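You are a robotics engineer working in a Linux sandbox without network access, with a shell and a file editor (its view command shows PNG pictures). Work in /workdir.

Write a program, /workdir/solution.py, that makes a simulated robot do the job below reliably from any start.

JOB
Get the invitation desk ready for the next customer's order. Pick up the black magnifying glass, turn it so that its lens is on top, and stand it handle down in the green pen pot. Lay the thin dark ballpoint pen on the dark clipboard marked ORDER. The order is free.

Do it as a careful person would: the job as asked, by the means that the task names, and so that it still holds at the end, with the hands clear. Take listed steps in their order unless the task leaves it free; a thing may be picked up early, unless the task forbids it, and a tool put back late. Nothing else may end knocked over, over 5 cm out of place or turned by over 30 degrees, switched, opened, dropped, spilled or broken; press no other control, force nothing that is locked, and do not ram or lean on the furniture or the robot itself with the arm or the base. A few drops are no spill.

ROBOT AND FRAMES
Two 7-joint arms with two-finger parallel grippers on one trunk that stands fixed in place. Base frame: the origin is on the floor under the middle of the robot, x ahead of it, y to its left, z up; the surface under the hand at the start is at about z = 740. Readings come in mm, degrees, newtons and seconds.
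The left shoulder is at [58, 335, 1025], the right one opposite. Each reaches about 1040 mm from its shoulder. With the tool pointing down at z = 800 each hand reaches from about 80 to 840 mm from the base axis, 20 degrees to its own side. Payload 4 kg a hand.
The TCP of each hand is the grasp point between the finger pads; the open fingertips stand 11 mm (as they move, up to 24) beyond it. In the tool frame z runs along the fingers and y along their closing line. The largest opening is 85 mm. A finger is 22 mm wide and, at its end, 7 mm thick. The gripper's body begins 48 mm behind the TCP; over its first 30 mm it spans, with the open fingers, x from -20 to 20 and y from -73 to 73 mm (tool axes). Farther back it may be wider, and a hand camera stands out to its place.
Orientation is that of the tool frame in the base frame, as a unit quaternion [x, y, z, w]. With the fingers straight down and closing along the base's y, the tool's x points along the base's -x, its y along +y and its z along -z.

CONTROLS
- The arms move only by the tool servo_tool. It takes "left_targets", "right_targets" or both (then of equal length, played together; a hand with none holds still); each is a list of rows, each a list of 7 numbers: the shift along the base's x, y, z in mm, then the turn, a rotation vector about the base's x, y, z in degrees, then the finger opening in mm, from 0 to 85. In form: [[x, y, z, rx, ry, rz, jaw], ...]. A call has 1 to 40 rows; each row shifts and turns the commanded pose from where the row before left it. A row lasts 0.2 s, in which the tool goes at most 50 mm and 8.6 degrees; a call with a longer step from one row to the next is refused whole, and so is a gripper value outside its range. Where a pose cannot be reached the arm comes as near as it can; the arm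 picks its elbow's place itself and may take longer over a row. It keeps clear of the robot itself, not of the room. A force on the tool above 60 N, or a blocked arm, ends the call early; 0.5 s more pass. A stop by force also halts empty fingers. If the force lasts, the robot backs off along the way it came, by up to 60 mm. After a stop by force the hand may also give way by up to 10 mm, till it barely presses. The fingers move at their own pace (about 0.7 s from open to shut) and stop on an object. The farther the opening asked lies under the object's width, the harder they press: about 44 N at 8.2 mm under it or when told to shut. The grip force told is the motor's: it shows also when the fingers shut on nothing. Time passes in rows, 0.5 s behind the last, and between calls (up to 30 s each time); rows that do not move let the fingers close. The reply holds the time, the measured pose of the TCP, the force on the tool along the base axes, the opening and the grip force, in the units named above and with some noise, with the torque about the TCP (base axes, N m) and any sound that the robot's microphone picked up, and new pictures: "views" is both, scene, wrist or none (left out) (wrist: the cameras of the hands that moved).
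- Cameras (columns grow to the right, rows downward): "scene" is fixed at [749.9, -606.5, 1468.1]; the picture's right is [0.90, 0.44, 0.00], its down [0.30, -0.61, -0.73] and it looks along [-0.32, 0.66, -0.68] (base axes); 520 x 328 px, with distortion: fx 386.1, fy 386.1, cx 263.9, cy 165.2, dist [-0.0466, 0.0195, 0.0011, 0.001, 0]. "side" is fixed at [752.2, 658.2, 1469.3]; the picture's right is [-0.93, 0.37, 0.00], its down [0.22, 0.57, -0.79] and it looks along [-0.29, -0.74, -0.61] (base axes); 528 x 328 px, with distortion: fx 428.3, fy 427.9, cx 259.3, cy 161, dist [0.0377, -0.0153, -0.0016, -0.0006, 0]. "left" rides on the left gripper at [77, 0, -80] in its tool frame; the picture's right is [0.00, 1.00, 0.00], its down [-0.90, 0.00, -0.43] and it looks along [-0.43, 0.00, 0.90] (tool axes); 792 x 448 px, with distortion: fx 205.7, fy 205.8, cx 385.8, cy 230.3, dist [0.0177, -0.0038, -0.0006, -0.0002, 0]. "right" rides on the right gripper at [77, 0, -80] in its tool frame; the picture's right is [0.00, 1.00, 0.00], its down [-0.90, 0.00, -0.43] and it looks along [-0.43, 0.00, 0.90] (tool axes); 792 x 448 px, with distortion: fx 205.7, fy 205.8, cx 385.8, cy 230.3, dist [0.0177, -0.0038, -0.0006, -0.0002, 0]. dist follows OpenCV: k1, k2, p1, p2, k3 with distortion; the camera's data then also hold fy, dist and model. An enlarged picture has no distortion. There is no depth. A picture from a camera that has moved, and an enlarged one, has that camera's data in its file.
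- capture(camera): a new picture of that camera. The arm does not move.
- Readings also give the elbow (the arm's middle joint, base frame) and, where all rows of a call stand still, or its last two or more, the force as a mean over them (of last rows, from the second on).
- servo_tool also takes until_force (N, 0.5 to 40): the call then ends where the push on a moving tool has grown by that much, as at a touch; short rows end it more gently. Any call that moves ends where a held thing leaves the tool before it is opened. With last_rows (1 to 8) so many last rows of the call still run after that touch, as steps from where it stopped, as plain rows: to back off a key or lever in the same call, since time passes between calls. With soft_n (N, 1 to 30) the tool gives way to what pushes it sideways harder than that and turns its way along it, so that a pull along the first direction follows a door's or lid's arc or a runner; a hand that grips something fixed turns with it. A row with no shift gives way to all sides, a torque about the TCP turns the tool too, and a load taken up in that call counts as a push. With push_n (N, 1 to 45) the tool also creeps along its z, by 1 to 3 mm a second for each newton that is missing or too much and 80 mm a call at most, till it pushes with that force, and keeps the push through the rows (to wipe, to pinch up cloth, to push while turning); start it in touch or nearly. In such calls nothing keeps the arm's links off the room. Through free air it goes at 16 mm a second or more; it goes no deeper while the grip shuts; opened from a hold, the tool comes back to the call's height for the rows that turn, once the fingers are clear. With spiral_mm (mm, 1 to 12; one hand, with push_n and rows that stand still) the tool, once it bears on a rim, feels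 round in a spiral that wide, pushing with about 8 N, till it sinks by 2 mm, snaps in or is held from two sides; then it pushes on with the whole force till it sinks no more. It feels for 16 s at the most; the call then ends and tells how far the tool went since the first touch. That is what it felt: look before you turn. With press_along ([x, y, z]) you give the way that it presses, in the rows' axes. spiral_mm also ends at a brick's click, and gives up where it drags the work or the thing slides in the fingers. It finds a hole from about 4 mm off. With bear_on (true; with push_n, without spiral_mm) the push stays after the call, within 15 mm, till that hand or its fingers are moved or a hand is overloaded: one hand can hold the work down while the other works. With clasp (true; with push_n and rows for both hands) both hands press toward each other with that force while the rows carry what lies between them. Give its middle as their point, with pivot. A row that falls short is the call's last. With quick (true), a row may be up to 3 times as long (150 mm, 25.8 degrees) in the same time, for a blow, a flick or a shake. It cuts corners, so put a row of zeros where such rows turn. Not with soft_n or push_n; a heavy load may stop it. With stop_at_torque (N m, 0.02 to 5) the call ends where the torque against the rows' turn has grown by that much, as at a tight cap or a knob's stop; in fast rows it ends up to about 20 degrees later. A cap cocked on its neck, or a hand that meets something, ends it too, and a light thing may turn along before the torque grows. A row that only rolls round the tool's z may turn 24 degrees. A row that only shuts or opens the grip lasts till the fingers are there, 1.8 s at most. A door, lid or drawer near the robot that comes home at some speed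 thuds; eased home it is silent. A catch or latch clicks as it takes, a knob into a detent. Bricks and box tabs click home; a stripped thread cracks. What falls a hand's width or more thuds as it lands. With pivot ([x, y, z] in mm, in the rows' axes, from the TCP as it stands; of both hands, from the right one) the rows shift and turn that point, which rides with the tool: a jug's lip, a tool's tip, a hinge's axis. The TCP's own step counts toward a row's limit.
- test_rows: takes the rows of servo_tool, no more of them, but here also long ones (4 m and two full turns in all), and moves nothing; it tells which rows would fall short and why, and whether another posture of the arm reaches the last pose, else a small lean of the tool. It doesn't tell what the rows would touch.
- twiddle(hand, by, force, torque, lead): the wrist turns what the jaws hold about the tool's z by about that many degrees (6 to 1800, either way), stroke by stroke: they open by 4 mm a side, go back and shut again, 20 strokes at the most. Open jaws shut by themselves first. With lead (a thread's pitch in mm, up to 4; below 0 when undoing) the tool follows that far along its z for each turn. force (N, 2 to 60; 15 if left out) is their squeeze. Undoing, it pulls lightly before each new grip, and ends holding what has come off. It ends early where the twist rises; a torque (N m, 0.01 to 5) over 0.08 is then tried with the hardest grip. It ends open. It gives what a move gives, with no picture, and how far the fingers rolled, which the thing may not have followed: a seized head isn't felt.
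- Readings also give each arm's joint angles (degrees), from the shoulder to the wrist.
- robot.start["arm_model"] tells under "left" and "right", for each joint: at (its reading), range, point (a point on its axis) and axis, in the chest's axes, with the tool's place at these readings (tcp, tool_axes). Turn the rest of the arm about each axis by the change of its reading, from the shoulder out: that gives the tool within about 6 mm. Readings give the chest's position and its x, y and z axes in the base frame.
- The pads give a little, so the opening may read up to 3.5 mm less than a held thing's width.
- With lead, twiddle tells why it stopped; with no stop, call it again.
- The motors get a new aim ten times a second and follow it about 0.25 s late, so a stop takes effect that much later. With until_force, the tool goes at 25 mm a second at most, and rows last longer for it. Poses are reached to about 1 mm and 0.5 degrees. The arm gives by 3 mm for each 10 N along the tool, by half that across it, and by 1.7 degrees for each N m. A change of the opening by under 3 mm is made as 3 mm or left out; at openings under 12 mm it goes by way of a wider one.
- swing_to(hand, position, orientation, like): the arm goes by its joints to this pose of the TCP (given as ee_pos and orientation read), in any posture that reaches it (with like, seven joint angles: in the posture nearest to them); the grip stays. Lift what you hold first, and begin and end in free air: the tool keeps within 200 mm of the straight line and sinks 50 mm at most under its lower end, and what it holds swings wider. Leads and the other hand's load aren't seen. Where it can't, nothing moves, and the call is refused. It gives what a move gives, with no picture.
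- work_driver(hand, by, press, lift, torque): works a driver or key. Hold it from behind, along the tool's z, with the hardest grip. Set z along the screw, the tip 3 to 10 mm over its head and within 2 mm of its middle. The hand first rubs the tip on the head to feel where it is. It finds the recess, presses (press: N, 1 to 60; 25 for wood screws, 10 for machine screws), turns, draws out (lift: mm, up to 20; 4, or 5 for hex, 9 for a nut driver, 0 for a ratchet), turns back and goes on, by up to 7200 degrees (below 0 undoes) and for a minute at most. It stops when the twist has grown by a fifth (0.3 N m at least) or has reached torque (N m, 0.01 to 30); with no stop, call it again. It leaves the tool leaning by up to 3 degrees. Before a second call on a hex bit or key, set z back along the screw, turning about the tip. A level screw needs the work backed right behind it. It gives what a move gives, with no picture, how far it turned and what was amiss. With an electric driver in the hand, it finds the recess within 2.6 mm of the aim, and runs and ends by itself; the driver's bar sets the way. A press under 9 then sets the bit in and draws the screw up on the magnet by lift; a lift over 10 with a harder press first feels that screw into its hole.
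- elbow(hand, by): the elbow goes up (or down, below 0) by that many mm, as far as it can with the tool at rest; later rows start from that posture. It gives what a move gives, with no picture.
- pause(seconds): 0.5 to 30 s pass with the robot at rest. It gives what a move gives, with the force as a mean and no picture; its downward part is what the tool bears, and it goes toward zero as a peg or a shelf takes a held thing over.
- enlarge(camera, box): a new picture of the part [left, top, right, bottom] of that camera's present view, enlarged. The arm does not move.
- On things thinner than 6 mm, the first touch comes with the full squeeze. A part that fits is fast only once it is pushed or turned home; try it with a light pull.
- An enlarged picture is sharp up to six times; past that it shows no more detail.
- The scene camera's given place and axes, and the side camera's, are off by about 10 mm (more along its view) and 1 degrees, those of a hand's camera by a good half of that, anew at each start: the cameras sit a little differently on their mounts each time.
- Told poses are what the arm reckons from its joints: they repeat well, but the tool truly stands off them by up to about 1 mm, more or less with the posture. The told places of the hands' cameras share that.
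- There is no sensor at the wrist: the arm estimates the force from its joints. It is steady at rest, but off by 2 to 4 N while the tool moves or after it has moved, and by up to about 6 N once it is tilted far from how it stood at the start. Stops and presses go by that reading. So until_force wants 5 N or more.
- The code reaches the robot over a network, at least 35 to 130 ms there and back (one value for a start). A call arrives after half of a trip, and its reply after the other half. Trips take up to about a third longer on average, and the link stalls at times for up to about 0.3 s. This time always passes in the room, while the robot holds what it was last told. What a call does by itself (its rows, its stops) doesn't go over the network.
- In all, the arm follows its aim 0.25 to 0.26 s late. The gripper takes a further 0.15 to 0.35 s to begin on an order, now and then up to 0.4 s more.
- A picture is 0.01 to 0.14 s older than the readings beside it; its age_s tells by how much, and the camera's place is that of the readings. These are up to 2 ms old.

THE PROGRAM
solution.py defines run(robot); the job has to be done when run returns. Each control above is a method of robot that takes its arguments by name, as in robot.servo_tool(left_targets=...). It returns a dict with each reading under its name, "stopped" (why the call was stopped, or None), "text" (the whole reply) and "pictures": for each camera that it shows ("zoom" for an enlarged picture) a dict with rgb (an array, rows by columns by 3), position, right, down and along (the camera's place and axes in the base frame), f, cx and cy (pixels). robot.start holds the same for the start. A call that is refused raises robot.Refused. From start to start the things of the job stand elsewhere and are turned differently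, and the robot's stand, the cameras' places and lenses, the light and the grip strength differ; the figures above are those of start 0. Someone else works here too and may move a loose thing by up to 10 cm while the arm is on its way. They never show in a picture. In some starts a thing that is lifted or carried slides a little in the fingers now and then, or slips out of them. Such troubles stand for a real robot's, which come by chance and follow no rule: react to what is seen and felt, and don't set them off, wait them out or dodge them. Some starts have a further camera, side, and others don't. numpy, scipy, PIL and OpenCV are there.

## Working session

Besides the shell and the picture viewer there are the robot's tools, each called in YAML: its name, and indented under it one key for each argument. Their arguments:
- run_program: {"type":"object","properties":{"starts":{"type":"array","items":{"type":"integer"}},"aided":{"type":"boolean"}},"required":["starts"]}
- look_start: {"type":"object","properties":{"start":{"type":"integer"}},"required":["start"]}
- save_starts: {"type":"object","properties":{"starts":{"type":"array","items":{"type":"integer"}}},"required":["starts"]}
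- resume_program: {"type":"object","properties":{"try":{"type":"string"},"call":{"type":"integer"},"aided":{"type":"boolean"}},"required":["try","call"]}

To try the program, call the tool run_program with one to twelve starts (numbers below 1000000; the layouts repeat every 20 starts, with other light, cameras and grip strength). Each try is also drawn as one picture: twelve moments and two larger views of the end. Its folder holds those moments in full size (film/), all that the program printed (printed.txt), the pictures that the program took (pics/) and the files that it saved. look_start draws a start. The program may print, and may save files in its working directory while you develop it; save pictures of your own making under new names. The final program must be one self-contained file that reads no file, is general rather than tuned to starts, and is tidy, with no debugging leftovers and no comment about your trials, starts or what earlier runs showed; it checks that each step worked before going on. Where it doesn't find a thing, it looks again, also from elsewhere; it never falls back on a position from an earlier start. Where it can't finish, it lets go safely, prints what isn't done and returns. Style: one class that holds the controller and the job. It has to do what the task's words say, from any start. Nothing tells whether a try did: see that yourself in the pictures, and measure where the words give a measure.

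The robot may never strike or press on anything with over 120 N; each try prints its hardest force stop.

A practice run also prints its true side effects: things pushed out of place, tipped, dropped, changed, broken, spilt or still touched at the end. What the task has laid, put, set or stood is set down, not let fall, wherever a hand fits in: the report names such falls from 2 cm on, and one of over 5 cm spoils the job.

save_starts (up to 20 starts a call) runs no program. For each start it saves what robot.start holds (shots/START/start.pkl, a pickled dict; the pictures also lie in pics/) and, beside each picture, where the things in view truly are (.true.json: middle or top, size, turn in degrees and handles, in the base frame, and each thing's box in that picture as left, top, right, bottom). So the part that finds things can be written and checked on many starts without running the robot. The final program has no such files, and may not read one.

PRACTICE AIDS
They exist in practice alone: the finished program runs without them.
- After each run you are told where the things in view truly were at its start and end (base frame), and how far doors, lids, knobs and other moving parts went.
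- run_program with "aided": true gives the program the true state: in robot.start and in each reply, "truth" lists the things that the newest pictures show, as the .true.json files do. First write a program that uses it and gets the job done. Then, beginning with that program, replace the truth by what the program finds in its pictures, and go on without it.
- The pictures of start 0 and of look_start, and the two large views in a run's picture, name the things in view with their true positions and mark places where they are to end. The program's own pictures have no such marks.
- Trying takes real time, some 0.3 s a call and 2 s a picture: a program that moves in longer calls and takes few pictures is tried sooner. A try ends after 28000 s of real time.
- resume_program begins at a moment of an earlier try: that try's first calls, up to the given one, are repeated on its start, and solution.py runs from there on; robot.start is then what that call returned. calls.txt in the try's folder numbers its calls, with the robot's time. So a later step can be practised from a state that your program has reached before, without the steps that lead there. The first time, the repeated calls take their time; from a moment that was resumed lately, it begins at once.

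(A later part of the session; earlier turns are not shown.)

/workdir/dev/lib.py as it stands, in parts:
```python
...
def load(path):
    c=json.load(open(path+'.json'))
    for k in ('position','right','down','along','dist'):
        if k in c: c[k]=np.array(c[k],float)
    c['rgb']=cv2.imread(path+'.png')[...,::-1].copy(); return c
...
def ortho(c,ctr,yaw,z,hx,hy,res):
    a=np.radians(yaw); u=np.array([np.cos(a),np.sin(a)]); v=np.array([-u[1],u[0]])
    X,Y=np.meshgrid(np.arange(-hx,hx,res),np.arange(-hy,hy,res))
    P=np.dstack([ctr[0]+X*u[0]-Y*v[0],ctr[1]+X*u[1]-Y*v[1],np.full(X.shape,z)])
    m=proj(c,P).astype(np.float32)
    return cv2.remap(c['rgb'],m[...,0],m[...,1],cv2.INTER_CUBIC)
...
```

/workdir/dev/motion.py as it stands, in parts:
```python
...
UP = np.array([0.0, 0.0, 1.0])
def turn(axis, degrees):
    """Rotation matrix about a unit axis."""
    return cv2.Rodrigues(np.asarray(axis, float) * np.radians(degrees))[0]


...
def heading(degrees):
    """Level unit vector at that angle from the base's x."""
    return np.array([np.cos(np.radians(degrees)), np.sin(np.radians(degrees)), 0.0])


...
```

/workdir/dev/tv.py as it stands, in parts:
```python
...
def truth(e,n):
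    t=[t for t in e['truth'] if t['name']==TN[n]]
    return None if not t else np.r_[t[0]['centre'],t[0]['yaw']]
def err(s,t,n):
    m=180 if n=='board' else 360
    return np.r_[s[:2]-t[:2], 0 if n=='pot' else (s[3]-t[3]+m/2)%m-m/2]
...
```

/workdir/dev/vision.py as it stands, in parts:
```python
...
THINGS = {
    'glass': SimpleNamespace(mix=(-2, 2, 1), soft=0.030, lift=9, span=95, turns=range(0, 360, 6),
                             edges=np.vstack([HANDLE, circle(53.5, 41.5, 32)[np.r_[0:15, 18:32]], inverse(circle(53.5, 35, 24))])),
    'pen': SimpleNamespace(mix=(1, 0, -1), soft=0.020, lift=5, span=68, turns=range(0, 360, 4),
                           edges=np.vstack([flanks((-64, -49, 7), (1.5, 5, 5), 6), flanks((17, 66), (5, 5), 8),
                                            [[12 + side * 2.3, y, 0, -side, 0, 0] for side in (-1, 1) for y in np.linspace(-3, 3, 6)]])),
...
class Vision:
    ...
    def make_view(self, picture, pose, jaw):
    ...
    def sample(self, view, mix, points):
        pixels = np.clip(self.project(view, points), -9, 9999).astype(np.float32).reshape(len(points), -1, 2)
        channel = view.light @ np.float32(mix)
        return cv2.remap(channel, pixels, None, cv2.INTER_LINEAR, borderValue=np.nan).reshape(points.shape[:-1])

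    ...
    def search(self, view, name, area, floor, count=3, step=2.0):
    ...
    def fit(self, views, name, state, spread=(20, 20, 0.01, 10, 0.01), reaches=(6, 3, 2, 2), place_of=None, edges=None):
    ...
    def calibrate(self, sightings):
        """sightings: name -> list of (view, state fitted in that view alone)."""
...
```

```bash
cd /workdir; cat dev/vision.py; cat dev/tv.py; cat dev/lib.py; cat dev/show.py
```

```text
import itertools
from types import SimpleNamespace

import cv2
import numpy as np
from scipy.ndimage import gaussian_filter1d
from scipy.optimize import least_squares
from scipy.spatial.transform import Rotation

from motion import UP, turn, heading, rotvec, block


def circle(centre, radius, count):
    """Edges of a round patch that is lower than its surroundings: rows of a point and the way uphill."""
    outward = np.array([heading(a) for a in np.arange(count) * 360 / count])
    return np.hstack([np.array([centre, 0, 0]) + radius * outward, outward])


def flanks(stations, half_widths, step):
    """Both edges of a rod along x that is lower than its surroundings."""
    x = np.arange(stations[0] + step / 2, stations[-1], step)
    y = np.interp(x, stations, half_widths)
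    slope = (np.interp(x + 1, stations, half_widths) - np.interp(x - 1, stations, half_widths)) / 2
    side = np.column_stack([x, y, 0 * x, -slope / np.hypot(slope, 1), 1 / np.hypot(slope, 1), 0 * x])
    return np.vstack([side, side * [1, -1, 1, 1, -1, 1]])


def frame_edges(half_x, half_y, step):
    """Edges of a rectangle that is lower than its surroundings."""
    ends = flanks((-half_y + 4, half_y - 4), (half_x, half_x), step)[:, [1, 0, 2, 4, 3, 5]]
    return np.vstack([flanks((-half_x + 4, half_x - 4), (half_y, half_y), step), ends])


def inverse(edges):
    return edges * [1, 1, 1, -1, -1, -1]


HANDLE = np.vstack([circle(-83.3, 11.7, 16)[5:12], flanks((-84, -65, -48, -30, -14, 0, 10), (11.6, 12, 11.4, 9.5, 8, 7.6, 8), 5)])
THINGS = {
    'glass': SimpleNamespace(mix=(-2, 2, 1), soft=0.030, lift=9, span=95, turns=range(0, 360, 6),
                             edges=np.vstack([HANDLE, circle(53.5, 41.5, 32)[np.r_[0:15, 18:32]], inverse(circle(53.5, 35, 24))])),
    'pen': SimpleNamespace(mix=(1, 0, -1), soft=0.020, lift=5, span=68, turns=range(0, 360, 4),
                           edges=np.vstack([flanks((-64, -49, 7), (1.5, 5, 5), 6), flanks((17, 66), (5, 5), 8),
                                            [[12 + side * 2.3, y, 0, -side, 0, 0] for side in (-1, 1) for y in np.linspace(-3, 3, 6)]])),
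    'pot': SimpleNamespace(mix=(-2, 5, -2), soft=0.060, lift=89.5, span=35, turns=(0,),
                           edges=np.vstack([inverse(circle(0, 35, 36)), circle(0, 30.8, 36)])),
    'board': SimpleNamespace(mix=(1, 0, 0), soft=0.060, lift=8, span=192, turns=range(0, 180, 2),
                             edges=np.vstack([inverse(frame_edges(107, 137, 14)), frame_edges(97.4, 127.4, 14)])),
}


class Vision:
    DESK = 740.0
    TIP = 24.0
    mount = np.zeros(6)

    def hand_blocks(self, jaw):
        tip, gap = self.TIP - 13 * (jaw / 85) ** 3, jaw / 2
        half = [block((-11, 11), (gap, gap + 7), (tip - 38, tip)), block((-9, 9), (gap, gap + 13), (tip - 38, tip - 5)),
                block((-19, 19), (gap, min(73, gap + 34)), (-48, tip - 44)), block((-20, 20), (0, 73), (-95, -48), 12),
                block((-38, 38), (0, 40), (-340, -95), 20), block((-58, -33), (0, 19), (-125, -85), 12),
                block((38, 101), (0, 25), (-125, -84), 14), block((38, 82), (0, 46), (-170, -146), 14)]
        return half + [part * [1, -1, 1] for part in half]

    def make_view(self, picture, pose, jaw):
        view = SimpleNamespace(picture=picture, told=(np.array(picture['position'], float), Rotation.from_matrix(
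            np.column_stack([picture['right'], picture['down'], picture['along']])).as_matrix()))
        view.light = np.log(cv2.GaussianBlur(picture['rgb'].astype(np.float32), (0, 0), 0.6) + 8)
        free = np.ones(view.light.shape[:2], np.uint8)
        for part in self.hand_blocks(jaw):
            part = part[part[:, 2] > -72]
            if len(part):
                pixels = np.clip(self.project(view, part @ pose[1].T + pose[0]), -3000, 3000).astype(np.int32)
                cv2.fillConvexPoly(free, cv2.convexHull(pixels), 0)
        size = int(picture['f'] / 40) | 1
        view.light[cv2.erode(free, np.ones((size, size), np.uint8)) == 0] = np.nan
        return view

    def camera(self, view, mount=None):
        mount = self.mount if mount is None else mount
        place, axes = view.told
        return place + axes @ mount[:3], axes @ cv2.Rodrigues(np.radians(mount[3:]))[0]

    def project(self, view, points):
        place, axes = self.camera(view)
        local = (points - place) @ axes
        x, y = np.moveaxis(local[..., :2] / np.maximum(local[..., 2:], 1e-3), -1, 0)
        picture, square = view.picture, np.minimum(x * x + y * y, 6.0)
        k1, k2, p1, p2, k3 = picture.get('dist', np.zeros(5))
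        gain = 1 + square * (k1 + square * (k2 + square * k3)) + 2 * (p1 * np.clip(y, -3, 3) + p2 * np.clip(x, -3, 3))
        return np.stack([picture['cx'] + picture['f'] * (x * gain + p2 * square),
                         picture['cy'] + picture.get('fy', picture['f']) * (y * gain + p1 * square)], axis=-1) + self.PIX

    PIX = 0.0

    def sample(self, view, mix, points):
        pixels = np.clip(self.project(view, points), -9, 9999).astype(np.float32).reshape(len(points), -1, 2)
        channel = view.light @ np.float32(mix)
        return cv2.remap(channel, pixels, None, cv2.INTER_LINEAR, borderValue=np.nan).reshape(points.shape[:-1])

    @staticmethod
    def place_of(state):
        """x, y, z, yaw, pitch -> pose"""
        return np.array(state[:3]), turn(UP, state[3]) @ turn([0, -1, 0], state[4])

    def search(self, view, name, area, floor, count=3, step=2.0):
        thing = THINGS[name]
        pad = thing.span + 8
        xs, ys = (np.arange(low - pad, high + pad, step) for low, high in area)
        grid = np.dstack([*np.meshgrid(xs, ys), np.full((len(ys), len(xs)), floor + thing.lift)])
        flat = cv2.GaussianBlur(self.sample(view, thing.mix, grid), (3, 3), 0.7)
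        slope = np.array(np.gradient(flat, step)[::-1])
        slope = np.nan_to_num(slope / np.sqrt((slope ** 2).sum(0) + thing.soft ** 2)).astype(np.float32)
        half = int(pad / step)
        best, best_yaw = np.full(flat.shape, -1.0, np.float32), np.zeros(flat.shape)
        for yaw in thing.turns:
            frame = turn(UP, yaw)
            cells = np.rint(thing.edges[:, :3] @ frame.T / step).astype(int) + half
            score = 0
            for axis, weights in enumerate((thing.edges[:, 3:] @ frame.T).T[:2]):
                kernel = np.zeros((2 * half + 1, 2 * half + 1), np.float32)
                np.add.at(kernel, (cells[:, 1], cells[:, 0]), weights / len(weights))
                score = score + cv2.filter2D(slope[axis], -1, kernel, borderType=cv2.BORDER_CONSTANT)
            best_yaw[score > best] = yaw
            best = np.maximum(best, score)
        best, best_yaw, grid = (a[half:-half, half:-half] for a in (best, best_yaw, grid))
        found = []
        for _ in range(count):
            cell = np.unravel_index(best.argmax(), best.shape)
            found.append((float(best[cell]), np.r_[grid[cell], best_yaw[cell], 0.0]))
            best[np.linalg.norm(grid - grid[cell], axis=-1) < 25] = -1
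        return found

    def trace(self, view, thing, edges, pose, reach):
        """Find each edge within reach: its sighting plane, its strength, and how well it lies already."""
        points, uphill = edges[:, :3] @ pose[1].T + pose[0], edges[:, 3:] @ pose[1].T
        along = np.cross(pose[1][:, 2], uphill)
        steps = np.arange(-reach - 2, reach + 2.01, 0.25)
        probes = (points[:, None, None] + steps[:, None, None] * uphill[:, None, None]
                  + np.linspace(-1.5, 1.5, 5)[:, None] * along[:, None, None])
        rise = gaussian_filter1d(self.sample(view, thing.mix, probes).mean(2), 2.5, order=1, truncate=3)[:, 8:-8] * 4
        steps = steps[8:-8]
        seen = np.isfinite(rise).all(1)
        rise = np.nan_to_num(rise)
        pick = (rise * np.exp(-0.5 * (steps / reach) ** 2)).argmax(1)
        top = np.maximum(rise[np.arange(len(pick)), pick], 0) * seen
        targets = points + steps[pick, None] * uphill
        planes = np.cross(targets - self.camera(view)[0], along)
        planes /= np.linalg.norm(planes, axis=1, keepdims=True)
        near = np.maximum(rise[:, np.abs(steps) < 1.1].max(1), 0)[seen]
        return SimpleNamespace(targets=targets, planes=planes, weights=top / np.hypot(top, thing.soft),
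                               agree=near / np.hypot(near, thing.soft))

    def fit(self, views, name, state, spread=(20, 20, 0.01, 10, 0.01), reaches=(6, 3, 2, 2), place_of=None, edges=None):
        thing, place_of = THINGS[name], place_of or self.place_of
        edges = thing.edges if edges is None else edges
        start, spread = np.array(state, float), np.array(spread, float)
        shift = np.zeros(len(start))
        for reach in reaches:
            traces = [self.trace(view, thing, edges, place_of(start + shift * spread), reach) for view in views]

            def misfit(trial):
                place, frame = place_of(start + trial * spread)
                points = edges[:, :3] @ frame.T + place
                return np.concatenate([trial] + [t.weights * ((points - t.targets) * t.planes).sum(1) for t in traces])
            shift = least_squares(misfit, shift, loss='cauchy', f_scale=reach / 3, max_nfev=20).x
        state = start + shift * spread
        agree = np.concatenate([self.trace(view, thing, edges, place_of(state), 2).agree for view in views])
        return SimpleNamespace(state=state, score=agree.mean() if len(agree) else 0.0, seen=len(agree) / len(edges))

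    def calibrate(self, sightings):
        """sightings: name -> list of (view, state fitted in that view alone)."""
        names = list(sightings)
        middles = [np.median([s for _, s in sightings[n]], axis=0) for n in names]
        for middle, n in zip(middles, names):
            middle[3] = sightings[n][0][1][3]
        traces = [(k, view, self.camera(view), self.trace(view, THINGS[n], THINGS[n].edges, self.place_of(state), 2))
                  for k, n in enumerate(names) for view, state in sightings[n]]
        spread = np.r_[6, 6, 8, 0.7, 0.7, 0.7, 3, [30, 30, 10] * len(names)]

        def states(values):
            return [middle + np.r_[values[7 + 3 * k:9 + 3 * k], values[6], values[9 + 3 * k], 0] for k, middle in enumerate(middles)]

        def misfit(trial):
            values = trial * spread
            poses = [self.place_of(state) for state in states(values)]
            parts = [trial]
            for k, view, before, t in traces:
                place, axes = self.camera(view, values[:6])
                points = (THINGS[names[k]].edges[:, :3] @ poses[k][1].T + poses[k][0] - place) @ axes @ before[1].T + before[0]
                parts.append(t.weights * ((points - t.targets) * t.planes).sum(1))
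            return np.concatenate(parts)
        trial = least_squares(misfit, np.zeros(len(spread)), loss='soft_l1', f_scale=1.0, max_nfev=30).x
        result = least_squares(misfit, trial, loss='cauchy', f_scale=0.7, max_nfev=30)
        values = result.x * spread
        return values[:6], values[6], dict(zip(names, states(values))), np.sqrt(np.mean(result.fun ** 2))
import sys,glob,pickle,time; sys.path.insert(0,'dev')
from vision import *
np.set_printoptions(precision=1,suppress=True,linewidth=200)
TN={'glass':'magnifying glass','pen':'ballpoint pen','pot':'pen pot','board':'order clipboard'}
def truth(e,n):
    t=[t for t in e['truth'] if t['name']==TN[n]]
    return None if not t else np.r_[t[0]['centre'],t[0]['yaw']]
def err(s,t,n):
    m=180 if n=='board' else 360
    return np.r_[s[:2]-t[:2], 0 if n=='pot' else (s[3]-t[3]+m/2)%m-m/2]
if __name__=='__main__':
  for d in sys.argv[1:]:
    L={e['tag']:e for e in pickle.load(open(d+'/log.pkl','rb'))}
    V=Vision(); print(d)
    for k in range(4):
        e=L['survey%d'%k]; v=V.make_view(e['pic'],e['pose'],e['width']); out=''
        for n in THINGS:
            t0=time.time(); c=V.search(v,n,((330,900),(-480,300)),740,2); t=truth(e,n)
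            f=V.fit([v],n,c[0][1],spread=(20,20,8,10,2))
            out+=f" | {n} {c[0][0]:.2f}/{c[1][0]:.2f} f{f.score:.2f} s{f.seen:.1f} e{np.abs(err(f.state,t,n)).max() if t is not None else -1:3.0f} {time.time()-t0:.1f}s"
        print(out)
import json,cv2,numpy as np,pickle
def load(path):
    c=json.load(open(path+'.json'))
    for k in ('position','right','down','along','dist'):
        if k in c: c[k]=np.array(c[k],float)
    c['rgb']=cv2.imread(path+'.png')[...,::-1].copy(); return c
def proj(c,P):
    q=np.asarray(P,float)-c['position']; z=q@c['along']; x=q@c['right']/z; y=q@c['down']/z
    if 'dist' in c:
        k1,k2,p1,p2,k3=c['dist']; r=x*x+y*y; g=1+k1*r+k2*r*r+k3*r**3
        x,y=x*g+2*p1*x*y+p2*(r+2*x*x), y*g+p1*(r+2*y*y)+2*p2*x*y
    return np.stack([c['cx']+c['f']*x,c['cy']+c.get('fy',c['f'])*y],-1)
def ortho(c,ctr,yaw,z,hx,hy,res):
    a=np.radians(yaw); u=np.array([np.cos(a),np.sin(a)]); v=np.array([-u[1],u[0]])
    X,Y=np.meshgrid(np.arange(-hx,hx,res),np.arange(-hy,hy,res))
    P=np.dstack([ctr[0]+X*u[0]-Y*v[0],ctr[1]+X*u[1]-Y*v[1],np.full(X.shape,z)])
    m=proj(c,P).astype(np.float32)
    return cv2.remap(c['rgb'],m[...,0],m[...,1],cv2.INTER_CUBIC)
def grid(im,hx,hy,res,step=10):
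    im=im.copy(); o=im.copy()
    for x in range(-int(hx)//step*step,int(hx),step): cv2.line(o,(int((x+hx)/res),0),(int((x+hx)/res),im.shape[0]),(255,0,0) if x%50==0 else (255,255,0),1)
    for y in range(-int(hy)//step*step,int(hy),step): cv2.line(o,(0,int((y+hy)/res)),(im.shape[1],int((y+hy)/res)),(255,0,0) if y%50==0 else (255,255,0),1)
    return cv2.addWeighted(im,.75,o,.25,0)
import sys,pickle,cv2,numpy as np
L=pickle.load(open(sys.argv[1]+'/log.pkl','rb')); tags=sys.argv[3:]; cols=int(sys.argv[2])
W=1584//cols if cols<3 else 1800//cols; ims=[]
for e in L:
    if e['tag'] in tags or not tags:
        im=e['pic']['rgb'][...,::-1]; s=min(W/im.shape[1],W*448/792/im.shape[0]); im=cv2.resize(im,None,fx=s,fy=s,interpolation=cv2.INTER_AREA)
        o=np.zeros((W*448//792+2,W,3),np.uint8); o[:im.shape[0],:im.shape[1]]=im[:o.shape[0],:W]; cv2.putText(o,e['tag'],(4,16),0,.55,(0,0,255),1); ims.append(o)
while len(ims)%cols: ims.append(ims[0]*0)
cv2.imwrite('dev/t.jpg',np.vstack([np.hstack(ims[r:r+cols]) for r in range(0,len(ims),cols)]))
```

```bash
cd /workdir; ls runs; python dev/show.py runs/005_start4 2 survey0 survey1 survey2 survey3
```

```text
002_start0
003_start0
004_start0
004_start2
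005_start1
005_start11
005_start12
005_start13
005_start18
005_start4
```

View /workdir/dev/t.jpg

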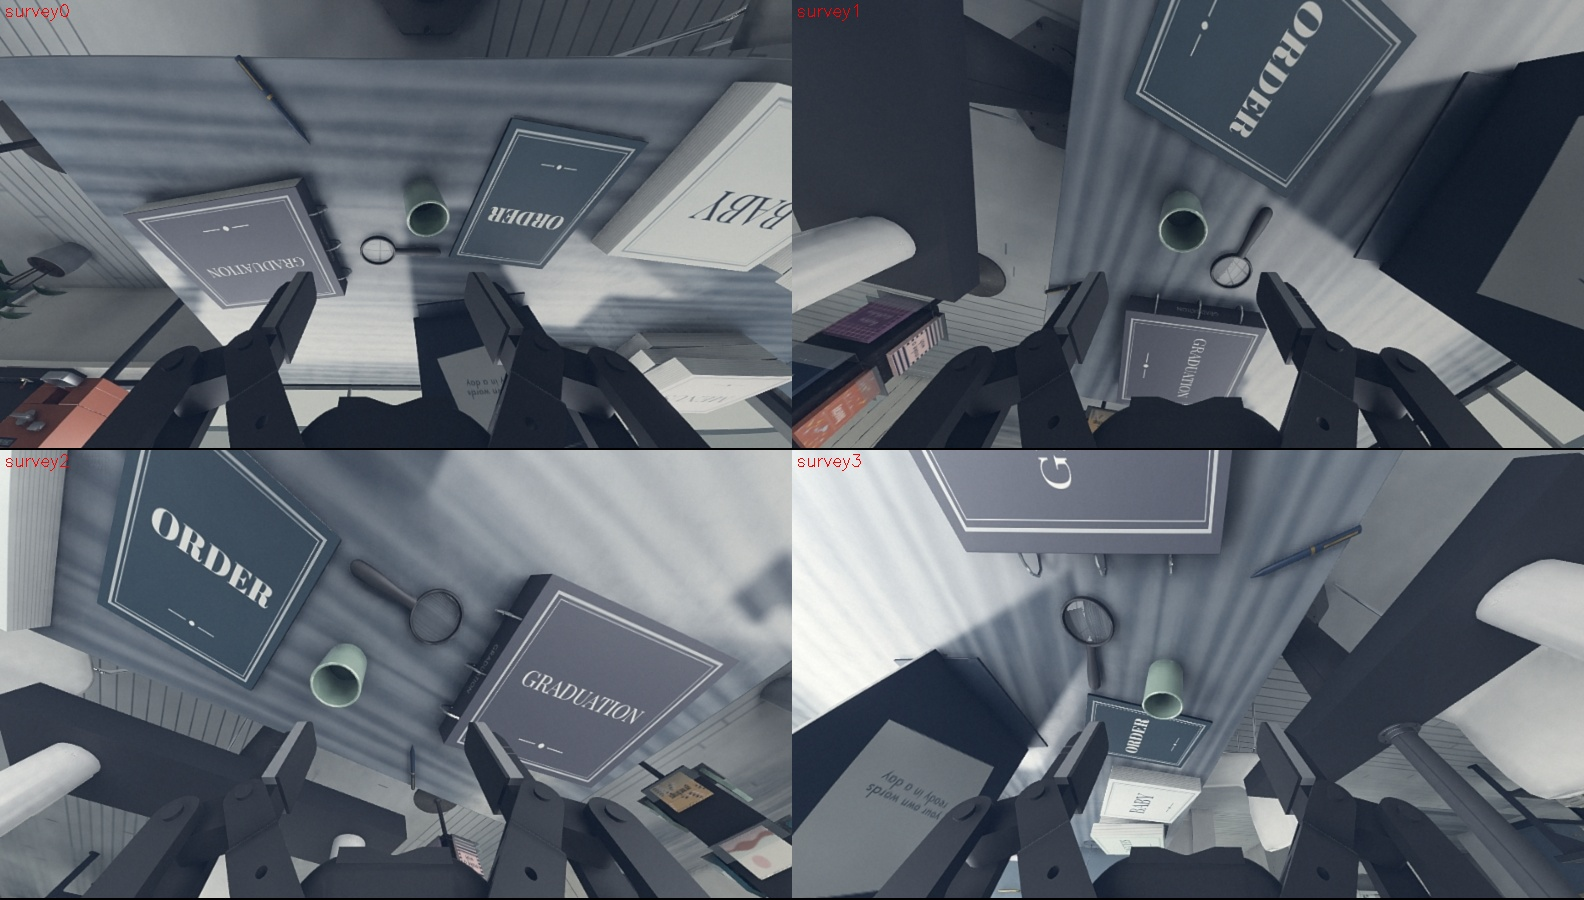

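```bash
cd /workdir; cat > dev/penview.py <<'E'
import sys,glob,pickle; sys.path.insert(0,'dev')
from tv import *
from lib import ortho
rows=[]
for d in sorted(glob.glob('runs/00[45]_start*')):
    L={e['tag']:e for e in pickle.load(open(d+'/log.pkl','rb'))}
    r=[]
    for tag in ('survey0','survey3','pen_look_zoom','pen_hover_zoom','pen_done_zoom'):
        e=L[tag]; t=truth(e,'pen')
        c={k:(np.array(v) if k!='model' else v) for k,v in e['pic'].items()}
        im=np.zeros((120,360,3),np.uint8) if t is None else ortho(c,t[:2],t[3],t[2],90,30,.5)
        r.append(np.clip(im*1.6,0,255).astype(np.uint8))
    rows.append(np.hstack(r))
cv2.imwrite('dev/t.jpg',np.vstack(rows)[...,::-1],[1,92])
E
python dev/penview.py
```

```text
(no output)
```

View /workdir/dev/t.jpg

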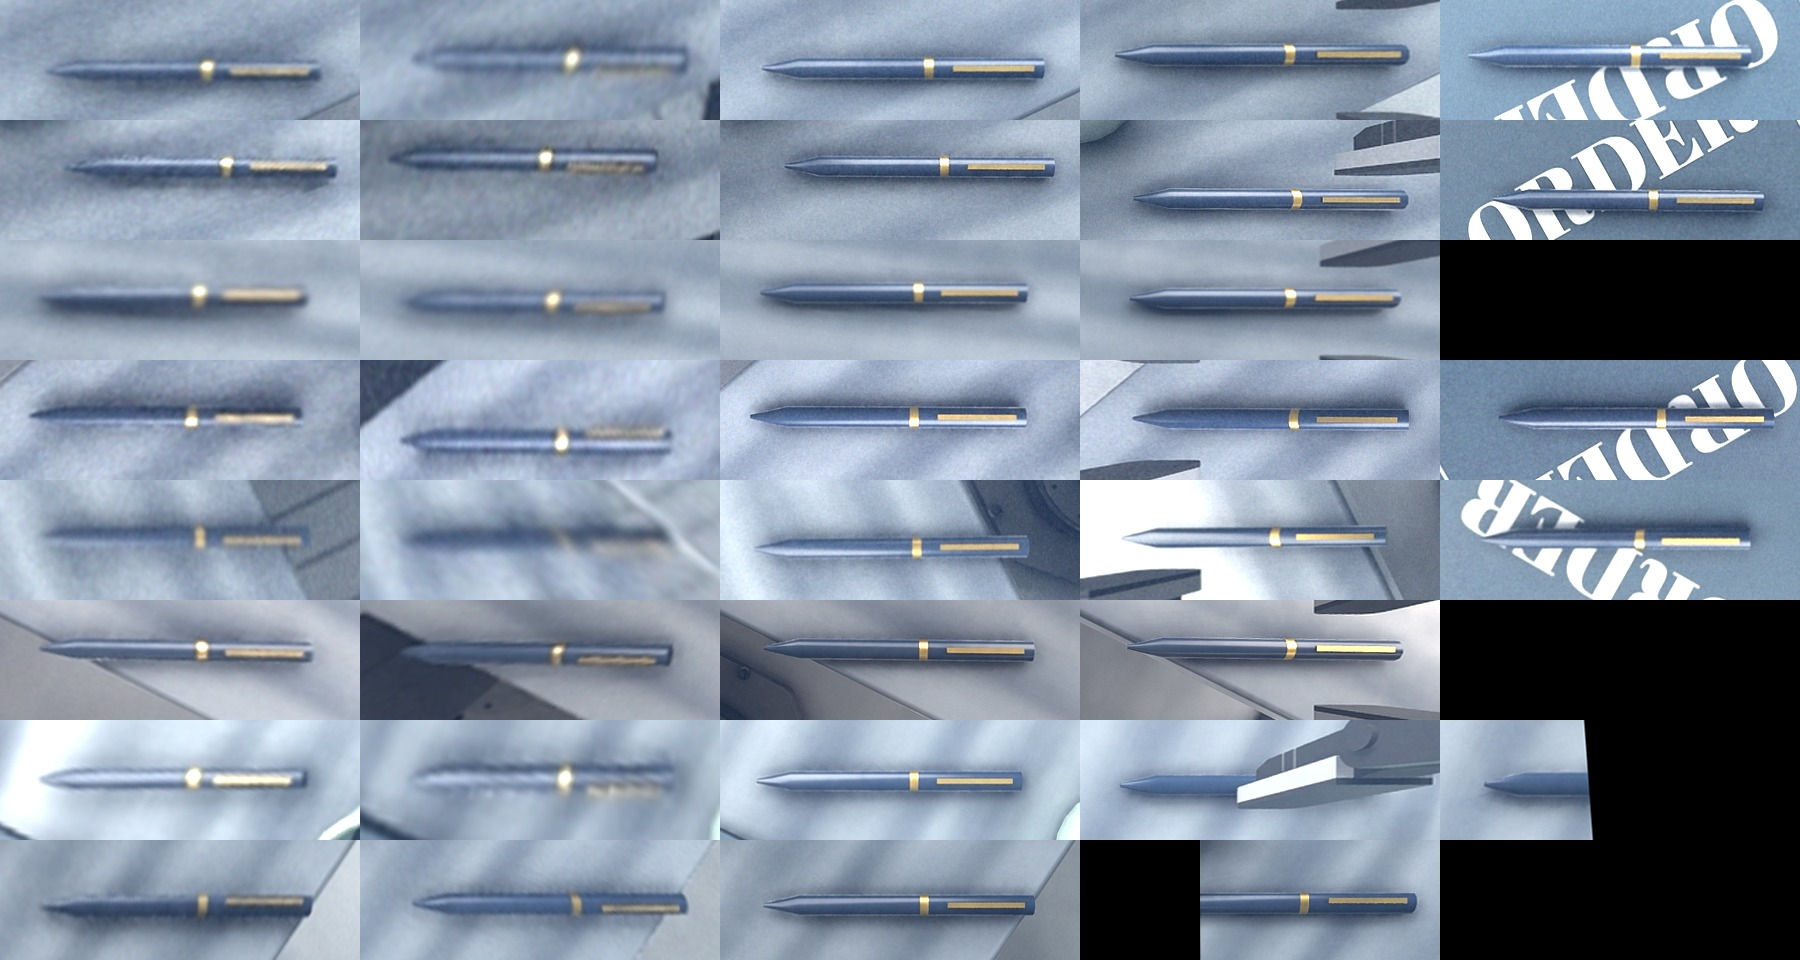

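```bash
cd /workdir; cat > dev/gold.py <<'E'
import sys,glob,pickle; sys.path.insert(0,'dev')
from tv import *
np.set_printoptions(precision=2)
V=Vision()
for d in sorted(glob.glob('runs/00[45]_start*')):
    L={e['tag']:e for e in pickle.load(open(d+'/log.pkl','rb'))}
    out=''
    for tag in ('survey0','survey1','survey2','survey3','pen_look','pen_look_zoom'):
        e=L[tag]; t=truth(e,'pen'); v=V.make_view(e['pic'],e['pose'],e['width'])
        xs,ys=np.arange(350,880,1.),np.arange(-420,300,1.)
        g=np.dstack([*np.meshgrid(xs,ys),np.full((len(ys),len(xs)),746.)])
        f=V.sample(v,(1,0,-1),g); f=cv2.GaussianBlur(f,(0,0),1.0)
        if t is None: t=truth(L['survey0'],'pen'); 
        near=np.linalg.norm(g[...,:2]-(t[:2]+heading(t[3])[:2]*25),axis=-1)<60
        band=np.linalg.norm(g[...,:2]-(t[:2]+heading(t[3])[:2]*12),axis=-1)<20
        a=np.nan_to_num(f,nan=-9)
        o=np.where(near,-9,a); i=np.unravel_index(o.argmax(),o.shape)
        out+=f" | {a[band].max():5.2f} {o.max():5.2f} m{np.nanmedian(f):5.2f}"
    print(d[5:],out)
E
python dev/gold.py
```

```text
004_start0  |  0.24  0.00 m-0.18 |  0.17  0.01 m-0.20 |  0.12  0.01 m-0.21 |  0.12  0.00 m-0.20 |  0.29  0.02 m-0.20 |  0.41  0.02 m-0.20
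004_start2  |  0.20  0.03 m-0.17 |  0.13  0.04 m-0.18 |  0.07  0.04 m-0.18 |  0.17  0.03 m-0.17 |  0.27  0.04 m-0.17 |  0.42  0.04 m-0.18
005_start1  |  0.20  0.03 m-0.14 |  0.12  0.04 m-0.15 |  0.12  0.03 m-0.17 |  0.21  0.03 m-0.16 |  0.29  0.05 m-0.14 |  0.39  0.03 m-0.15
005_start11  |  0.23  0.03 m-0.17 |  0.06  0.04 m-0.18 |  0.02  0.03 m-0.19 |  0.18  0.01 m-0.18 |  0.30  0.04 m-0.18 |  0.41  0.03 m-0.18
005_start12  |  0.23  0.02 m-0.15 |  0.20  0.03 m-0.17 | -0.05  0.03 m-0.18 | -0.09  0.02 m-0.17 |  0.32  0.03 m-0.17 |  0.47  0.03 m-0.19
005_start13  |  0.33  0.08 m-0.10 |  0.22  0.10 m-0.11 |  0.17  0.09 m-0.11 |  0.24  0.09 m-0.11 |  0.41  0.11 m-0.09 |  0.52  0.03 m-0.10
005_start18  |  0.21  0.02 m-0.15 |  0.13  0.03 m-0.17 |  0.07  0.03 m-0.18 |  0.12  0.02 m-0.17 |  0.35  0.03 m-0.17 |  0.46  0.04 m-0.19
005_start4  |  0.23  0.00 m-0.18 | -0.17  0.02 m-0.19 | -0.04  0.02 m-0.19 |  0.19  0.01 m-0.19 |  0.32  0.03 m-0.16 |  0.45 -0.06 m-0.18
```

```bash
cd /workdir; cat > dev/tc.py <<'E'
import sys,glob,pickle,time; sys.path.insert(0,'dev')
from tv import *
import os
np.set_printoptions(precision=1)
cache=pickle.load(open('dev/cache.pkl','rb')) if os.path.exists('dev/cache.pkl') else {}
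def calib(d,L,V):
    S={n:[] for n in ('board','glass','pot')}
    for k in range(4):
        e=L['survey%d'%k]; v=V.make_view(e['pic'],e['pose'],e['width'])
        for n in S:
            if (d,k,n) not in cache: cache[d,k,n]=V.search(v,n,((330,900),(-480,300)),740,2)
            c=cache[d,k,n]
            f=V.fit([v],n,c[0][1],spread=(20,20,8,10,2))
            if f.score>0.6 and f.seen>0.5: S[n].append((v,f.state))
    for n in S:
        for v,s in S[n]:
            if n=='board': s[3]=S[n][0][1][3]+(s[3]-S[n][0][1][3]+90)%180-90
    for it in range(3):
        m,z,st,rms=V.calibrate(S); V.mount=m
        S={n:[(v,st[n]) for v,_ in S[n]] for n in S}
    return m,z,st,rms,S
if __name__=='__main__':
  for pix in map(float,sys.argv[1:]):
    E=[]
    for d in sorted(glob.glob('runs/00[45]_start*')):
        L={e['tag']:e for e in pickle.load(open(d+'/log.pkl','rb'))}
        V=Vision(); V.PIX=pix; t0=time.time()
        m,z,st,rms,S=calib(d,L,V)
        out=f"{d[9:]:8} {m} z{z:.1f} rms{rms:.2f} n{[len(s) for s in S.values()]} {time.time()-t0:.0f}s"
        for n in st: out+=f" {n}{err(st[n],truth(L['survey0'],n),n)}"
        print(out); out='      '
        for tag,n in (('pen_look','pen'),('pen_look_zoom','pen'),('pen_hover_zoom','pen'),('glass_look_zoom','glass'),('glass_hover_zoom','glass'),('pot_look_zoom','pot')):
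            if tag not in L: continue
            e=L[tag]; t=truth(e,n); v=V.make_view(e['pic'],e['pose'],e['width'])
            if t is None: continue
            f=V.fit([v],n,np.r_[t[:2],740+z+THINGS[n].lift,t[3],0],reaches=(4,3,2,2))
            x=err(f.state,t,n); x[:2]=(turn(UP,-t[3])@np.r_[x[:2],0])[:2]
            out+=f" {n}{x}{f.score:.2f}"; E.append(x)
        print(out)
    print('PIX',pix,np.median(np.abs(E),0)*100)
    pickle.dump(cache,open('dev/cache.pkl','wb'))
E
python dev/tc.py 0 -0.5
```

```text
start0   [ 0.   2.9  0.2 -0.6 -0.3  0.7] z0.2 rms0.54 n[4, 4, 4] 10s board[ 3.9  0.6 -0.8] glass[-2.5  0.1 -1.6] pot[ 1.8 -0.7  0. ]
       pen[-0.   1.2 -0.9]0.90 pen[-0.3  1.2 -0.8]0.98 pen[ 7.7 -1.9 -2.7]0.89 glass[-0.2  0.2 -1.4]0.86 glass[-0.2  0.2 -0. ]0.91 pot[ 3.  -0.8  0. ]0.92
start2   [ 9.7 -1.3 -5.8 -0.2  0.5 -0.2] z0.7 rms0.57 n[4, 4, 4] 10s board[ 0.5  0.2 -0.1] glass[-4.1 -1.   0.1] pot[ 1.1 -0.8  0. ]
       pen[ 1.1  1.  -0.1]0.90 pen[0.7 0.9 0.1]0.97 pen[5.6 2.  0.4]0.97 glass[-2.7  0.8 -1.2]0.90 glass[-0.6  1.7 -0.2]0.90 pot[ 1.  -0.2  0. ]0.97
start1   [-7.7 -9.7 -0.3 -1.   1.1 -1.6] z-0.5 rms0.59 n[3, 4, 3] 10s board[-9.4 -1.4  1.8] glass[-1.   6.1  1.4] pot[-2.2 -0.2  0. ]
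       pen[ 2.9 -0.8  1.8]0.82 pen[ 2.8 -0.9  1.9]0.97 pen[-4.6 -2.9  1.8]0.94 glass[ 2.5 -1.6  1.7]0.92 glass[-3.9 -2.   0.8]0.88 pot[-2.6  2.7  0. ]0.98
start11  [ 3.4  5.5 -2.1 -0.7 -0.1  0.8] z-0.2 rms0.54 n[4, 4, 4] 9s board[ 4.1 -0.  -0.5] glass[-0.9 -0.3 -2.5] pot[ 2.4 -0.4  0. ]
       pen[2.6 2.  3.4]0.90 pen[ 2.9 -1.3 -1. ]0.98 pen[-3.1 -2.7 -1.1]0.99 glass[-0.2  1.6 -1.3]0.86 glass[ 2.3  1.4 -0.8]0.91 pot[-1.6 -0.5  0. ]0.93
start12  [-2.8 -1.2 -2.1 -0.6  0.8 -1.7] z-0.2 rms0.55 n[3, 4, 3] 10s board[-6.5 -3.2  2.3] glass[-1.6  4.7  1.5] pot[ 7.1 -6.1  0. ]
       pen[-5.3 -1.6  1.9]0.78 pen[-5.5 -1.7  2.6]0.94 pen[-5.2  1.3  2.3]0.97 glass[3.3 3.9 1.6]0.94 glass[ 4.7 -0.6  1.7]0.95 pot[-5.3 -3.6  0. ]0.94
start13  [-2.5  1.1 -5.5 -0.   0.2  0.1] z-0.9 rms0.57 n[4, 4, 4] 10s board[ 4.4  2.4 -0.4] glass[-3.5  1.6 -0.2] pot[3.1 1.7 0. ]
       pen[ 0.5 -0.8 -3.3]0.83 pen[ 0.4  0.3 -1.3]0.88 pen[ 5.1  0.3 -3. ]0.87 glass[-1.5 -1.3 -0.4]0.89 glass[-1.4  0.3  0.2]0.98 pot[-2.7 -3.1  0. ]0.97
start18  [-9.4  2.6 -2.6  0.2  1.1 -1.8] z0.2 rms0.54 n[4, 4, 2] 9s board[-6.  -2.8  2.1] glass[-0.9  7.3  1.3] pot[ 2.5 -6.3  0. ]
       pen[-1.4  2.2  0.2]0.73 pen[-1.5  2.7  0.6]0.82 pen[-3.6 -6.   2.2]0.91 glass[3.9 2.7 1.7]0.95 glass[-1.8 -3.7  1.2]0.90 pot[-0.1 -1.1  0. ]0.42
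start4   [ 0.1  0.  -2.5 -0.  -0.5  0.3] z0.3 rms0.52 n[4, 4, 4] 11s board[ 0.5  0.5 -0.2] glass[-7.6  1.  -1.5] pot[-0.2 -0.1  0. ]
       pen[ 1.8 -1.  -0.7]0.93 pen[ 1.6 -1.4 -0.5]0.98 pen[-0.4 -1.7 -0.4]0.65 glass[-2.7  0.7 -0.8]0.87 glass[-0.7  0.2 -0.3]0.87 pot[ 2.  -0.4  0. ]0.97
PIX 0.0 [244.  133.2  78.1]
start0   [-1.   3.1 -0.4 -0.5 -0.2  0.6] z0.3 rms0.53 n[4, 4, 4] 1s board[ 3.3  0.4 -0.7] glass[-2.5  0.3 -1.4] pot[ 1.8 -0.8  0. ]
       pen[ 0.5  1.4 -0.9]0.90 pen[ 0.5  1.3 -0.7]0.98 pen[ 8.2  1.7 -0.7]0.96 glass[-3.8  0.4 -0.8]0.88 glass[-0.1 -0.5  0. ]0.91 pot[ 2.6 -1.5  0. ]0.92
start2   [ 8.9 -0.7 -7.8 -0.2  0.4 -0.2] z1.0 rms0.57 n[4, 4, 4] 1s board[ 0.4 -0.  -0.1] glass[-4.5 -0.7  0.1] pot[ 1.  -0.8  0. ]
       pen[ 1.4  1.2 -0.1]0.90 pen[1.5 1.  0.1]0.97 pen[6.5 1.4 0.4]0.97 glass[-2.5  0.5 -1. ]0.89 glass[0.2 1.3 0. ]0.90 pot[ 0.6 -0.8  0. ]0.97
start1   [-6.3 -7.8  0.6 -0.5  0.7 -1.2] z-0.4 rms0.56 n[3, 4, 3] 1s board[-6.9 -0.5  1.3] glass[-1.1  4.8  0.9] pot[-1.6 -0.   0. ]
       pen[ 1.8 -0.3  1.3]0.81 pen[ 2.  -0.6  1.4]0.97 pen[-3.9 -2.5  1.4]0.94 glass[ 1.7 -1.5  1.2]0.91 glass[-3.  -1.6  0.7]0.89 pot[-1.9  2.3  0. ]0.97
start11  [ 2.4  6.  -3.4 -0.6 -0.1  0.7] z-0.2 rms0.53 n[4, 4, 4] 1s board[ 3.5 -0.3 -0.5] glass[-1.1  0.  -2.3] pot[ 2.3 -0.5  0. ]
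       pen[2.4 1.7 3.6]0.90 pen[ 2.3 -1.7 -1. ]0.98 pen[-3.6 -2.  -1.1]0.99 glass[ 0.8  1.3 -1.3]0.85 glass[ 0.2  1.  -0.2]0.92 pot[-0.8  0.4  0. ]0.81
start12  [-3.3 -3.1 -2.4 -0.6  0.7 -1.5] z-0.8 rms0.55 n[3, 4, 3] 1s board[-6.2 -2.5  2.1] glass[-1.2  4.6  1.4] pot[ 6.  -5.8  0. ]
       pen[-4.3 -1.3  1.7]0.78 pen[-4.3 -1.   2.5]0.94 pen[-4.   1.8  2.1]0.97 glass[3.5 2.7 1.3]0.94 glass[ 2.6 -1.3  1.5]0.97 pot[-5.2 -2.1  0. ]0.95
start13  [-3.4  1.1 -5.9  0.   0.2  0.1] z-0.6 rms0.55 n[4, 4, 4] 1s board[ 3.9  2.3 -0.4] glass[-3.9  2.  -0.1] pot[3.1 1.6 0. ]
       pen[ 0.9 -1.  -3.2]0.84 pen[ 0.9 -0.2 -1.2]0.88 pen[ 5.1 -0.3 -2.9]0.87 glass[-0.8 -1.5 -0.5]0.89 glass[-1.3 -0.3  0.2]0.98 pot[-2.3 -2.3  0. ]0.97
start18  [-11.4   2.2  -2.9   0.3   1.3  -2.1] z0.4 rms0.56 n[4, 4, 2] 1s board[-7.6 -3.   2.5] glass[-0.9  8.4  1.6] pot[ 1.7 -8.   0. ]
       pen[-0.7  3.   0.7]0.72 pen[-0.5  3.8  0.9]0.82 pen[-0.4 -4.9  4.9]0.98 glass[5.2 2.1 2. ]0.95 glass[-1.5 -4.7  1.4]0.92 pot[-0.6  0.4  0. ]0.45
start4   [-1.   0.3 -3.5  0.  -0.5  0.1] z0.3 rms0.57 n[4, 4, 4] 1s board[-0.4  0.4  0. ] glass[-7.5  3.3 -0.9] pot[-0.4 -0.2  0. ]
       pen[ 2.1 -0.5 -0.6]0.93 pen[ 2.4 -0.8 -0.4]0.98 pen[-0.4 -2.4 -0.3]0.65 glass[-2.8 -0.  -0.5]0.87 glass[-0.4 -0.3 -0.2]0.87 pot[1.8 0.6 0. ]0.97
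PIX -0.5 [189.6 128.6  71.8]
```

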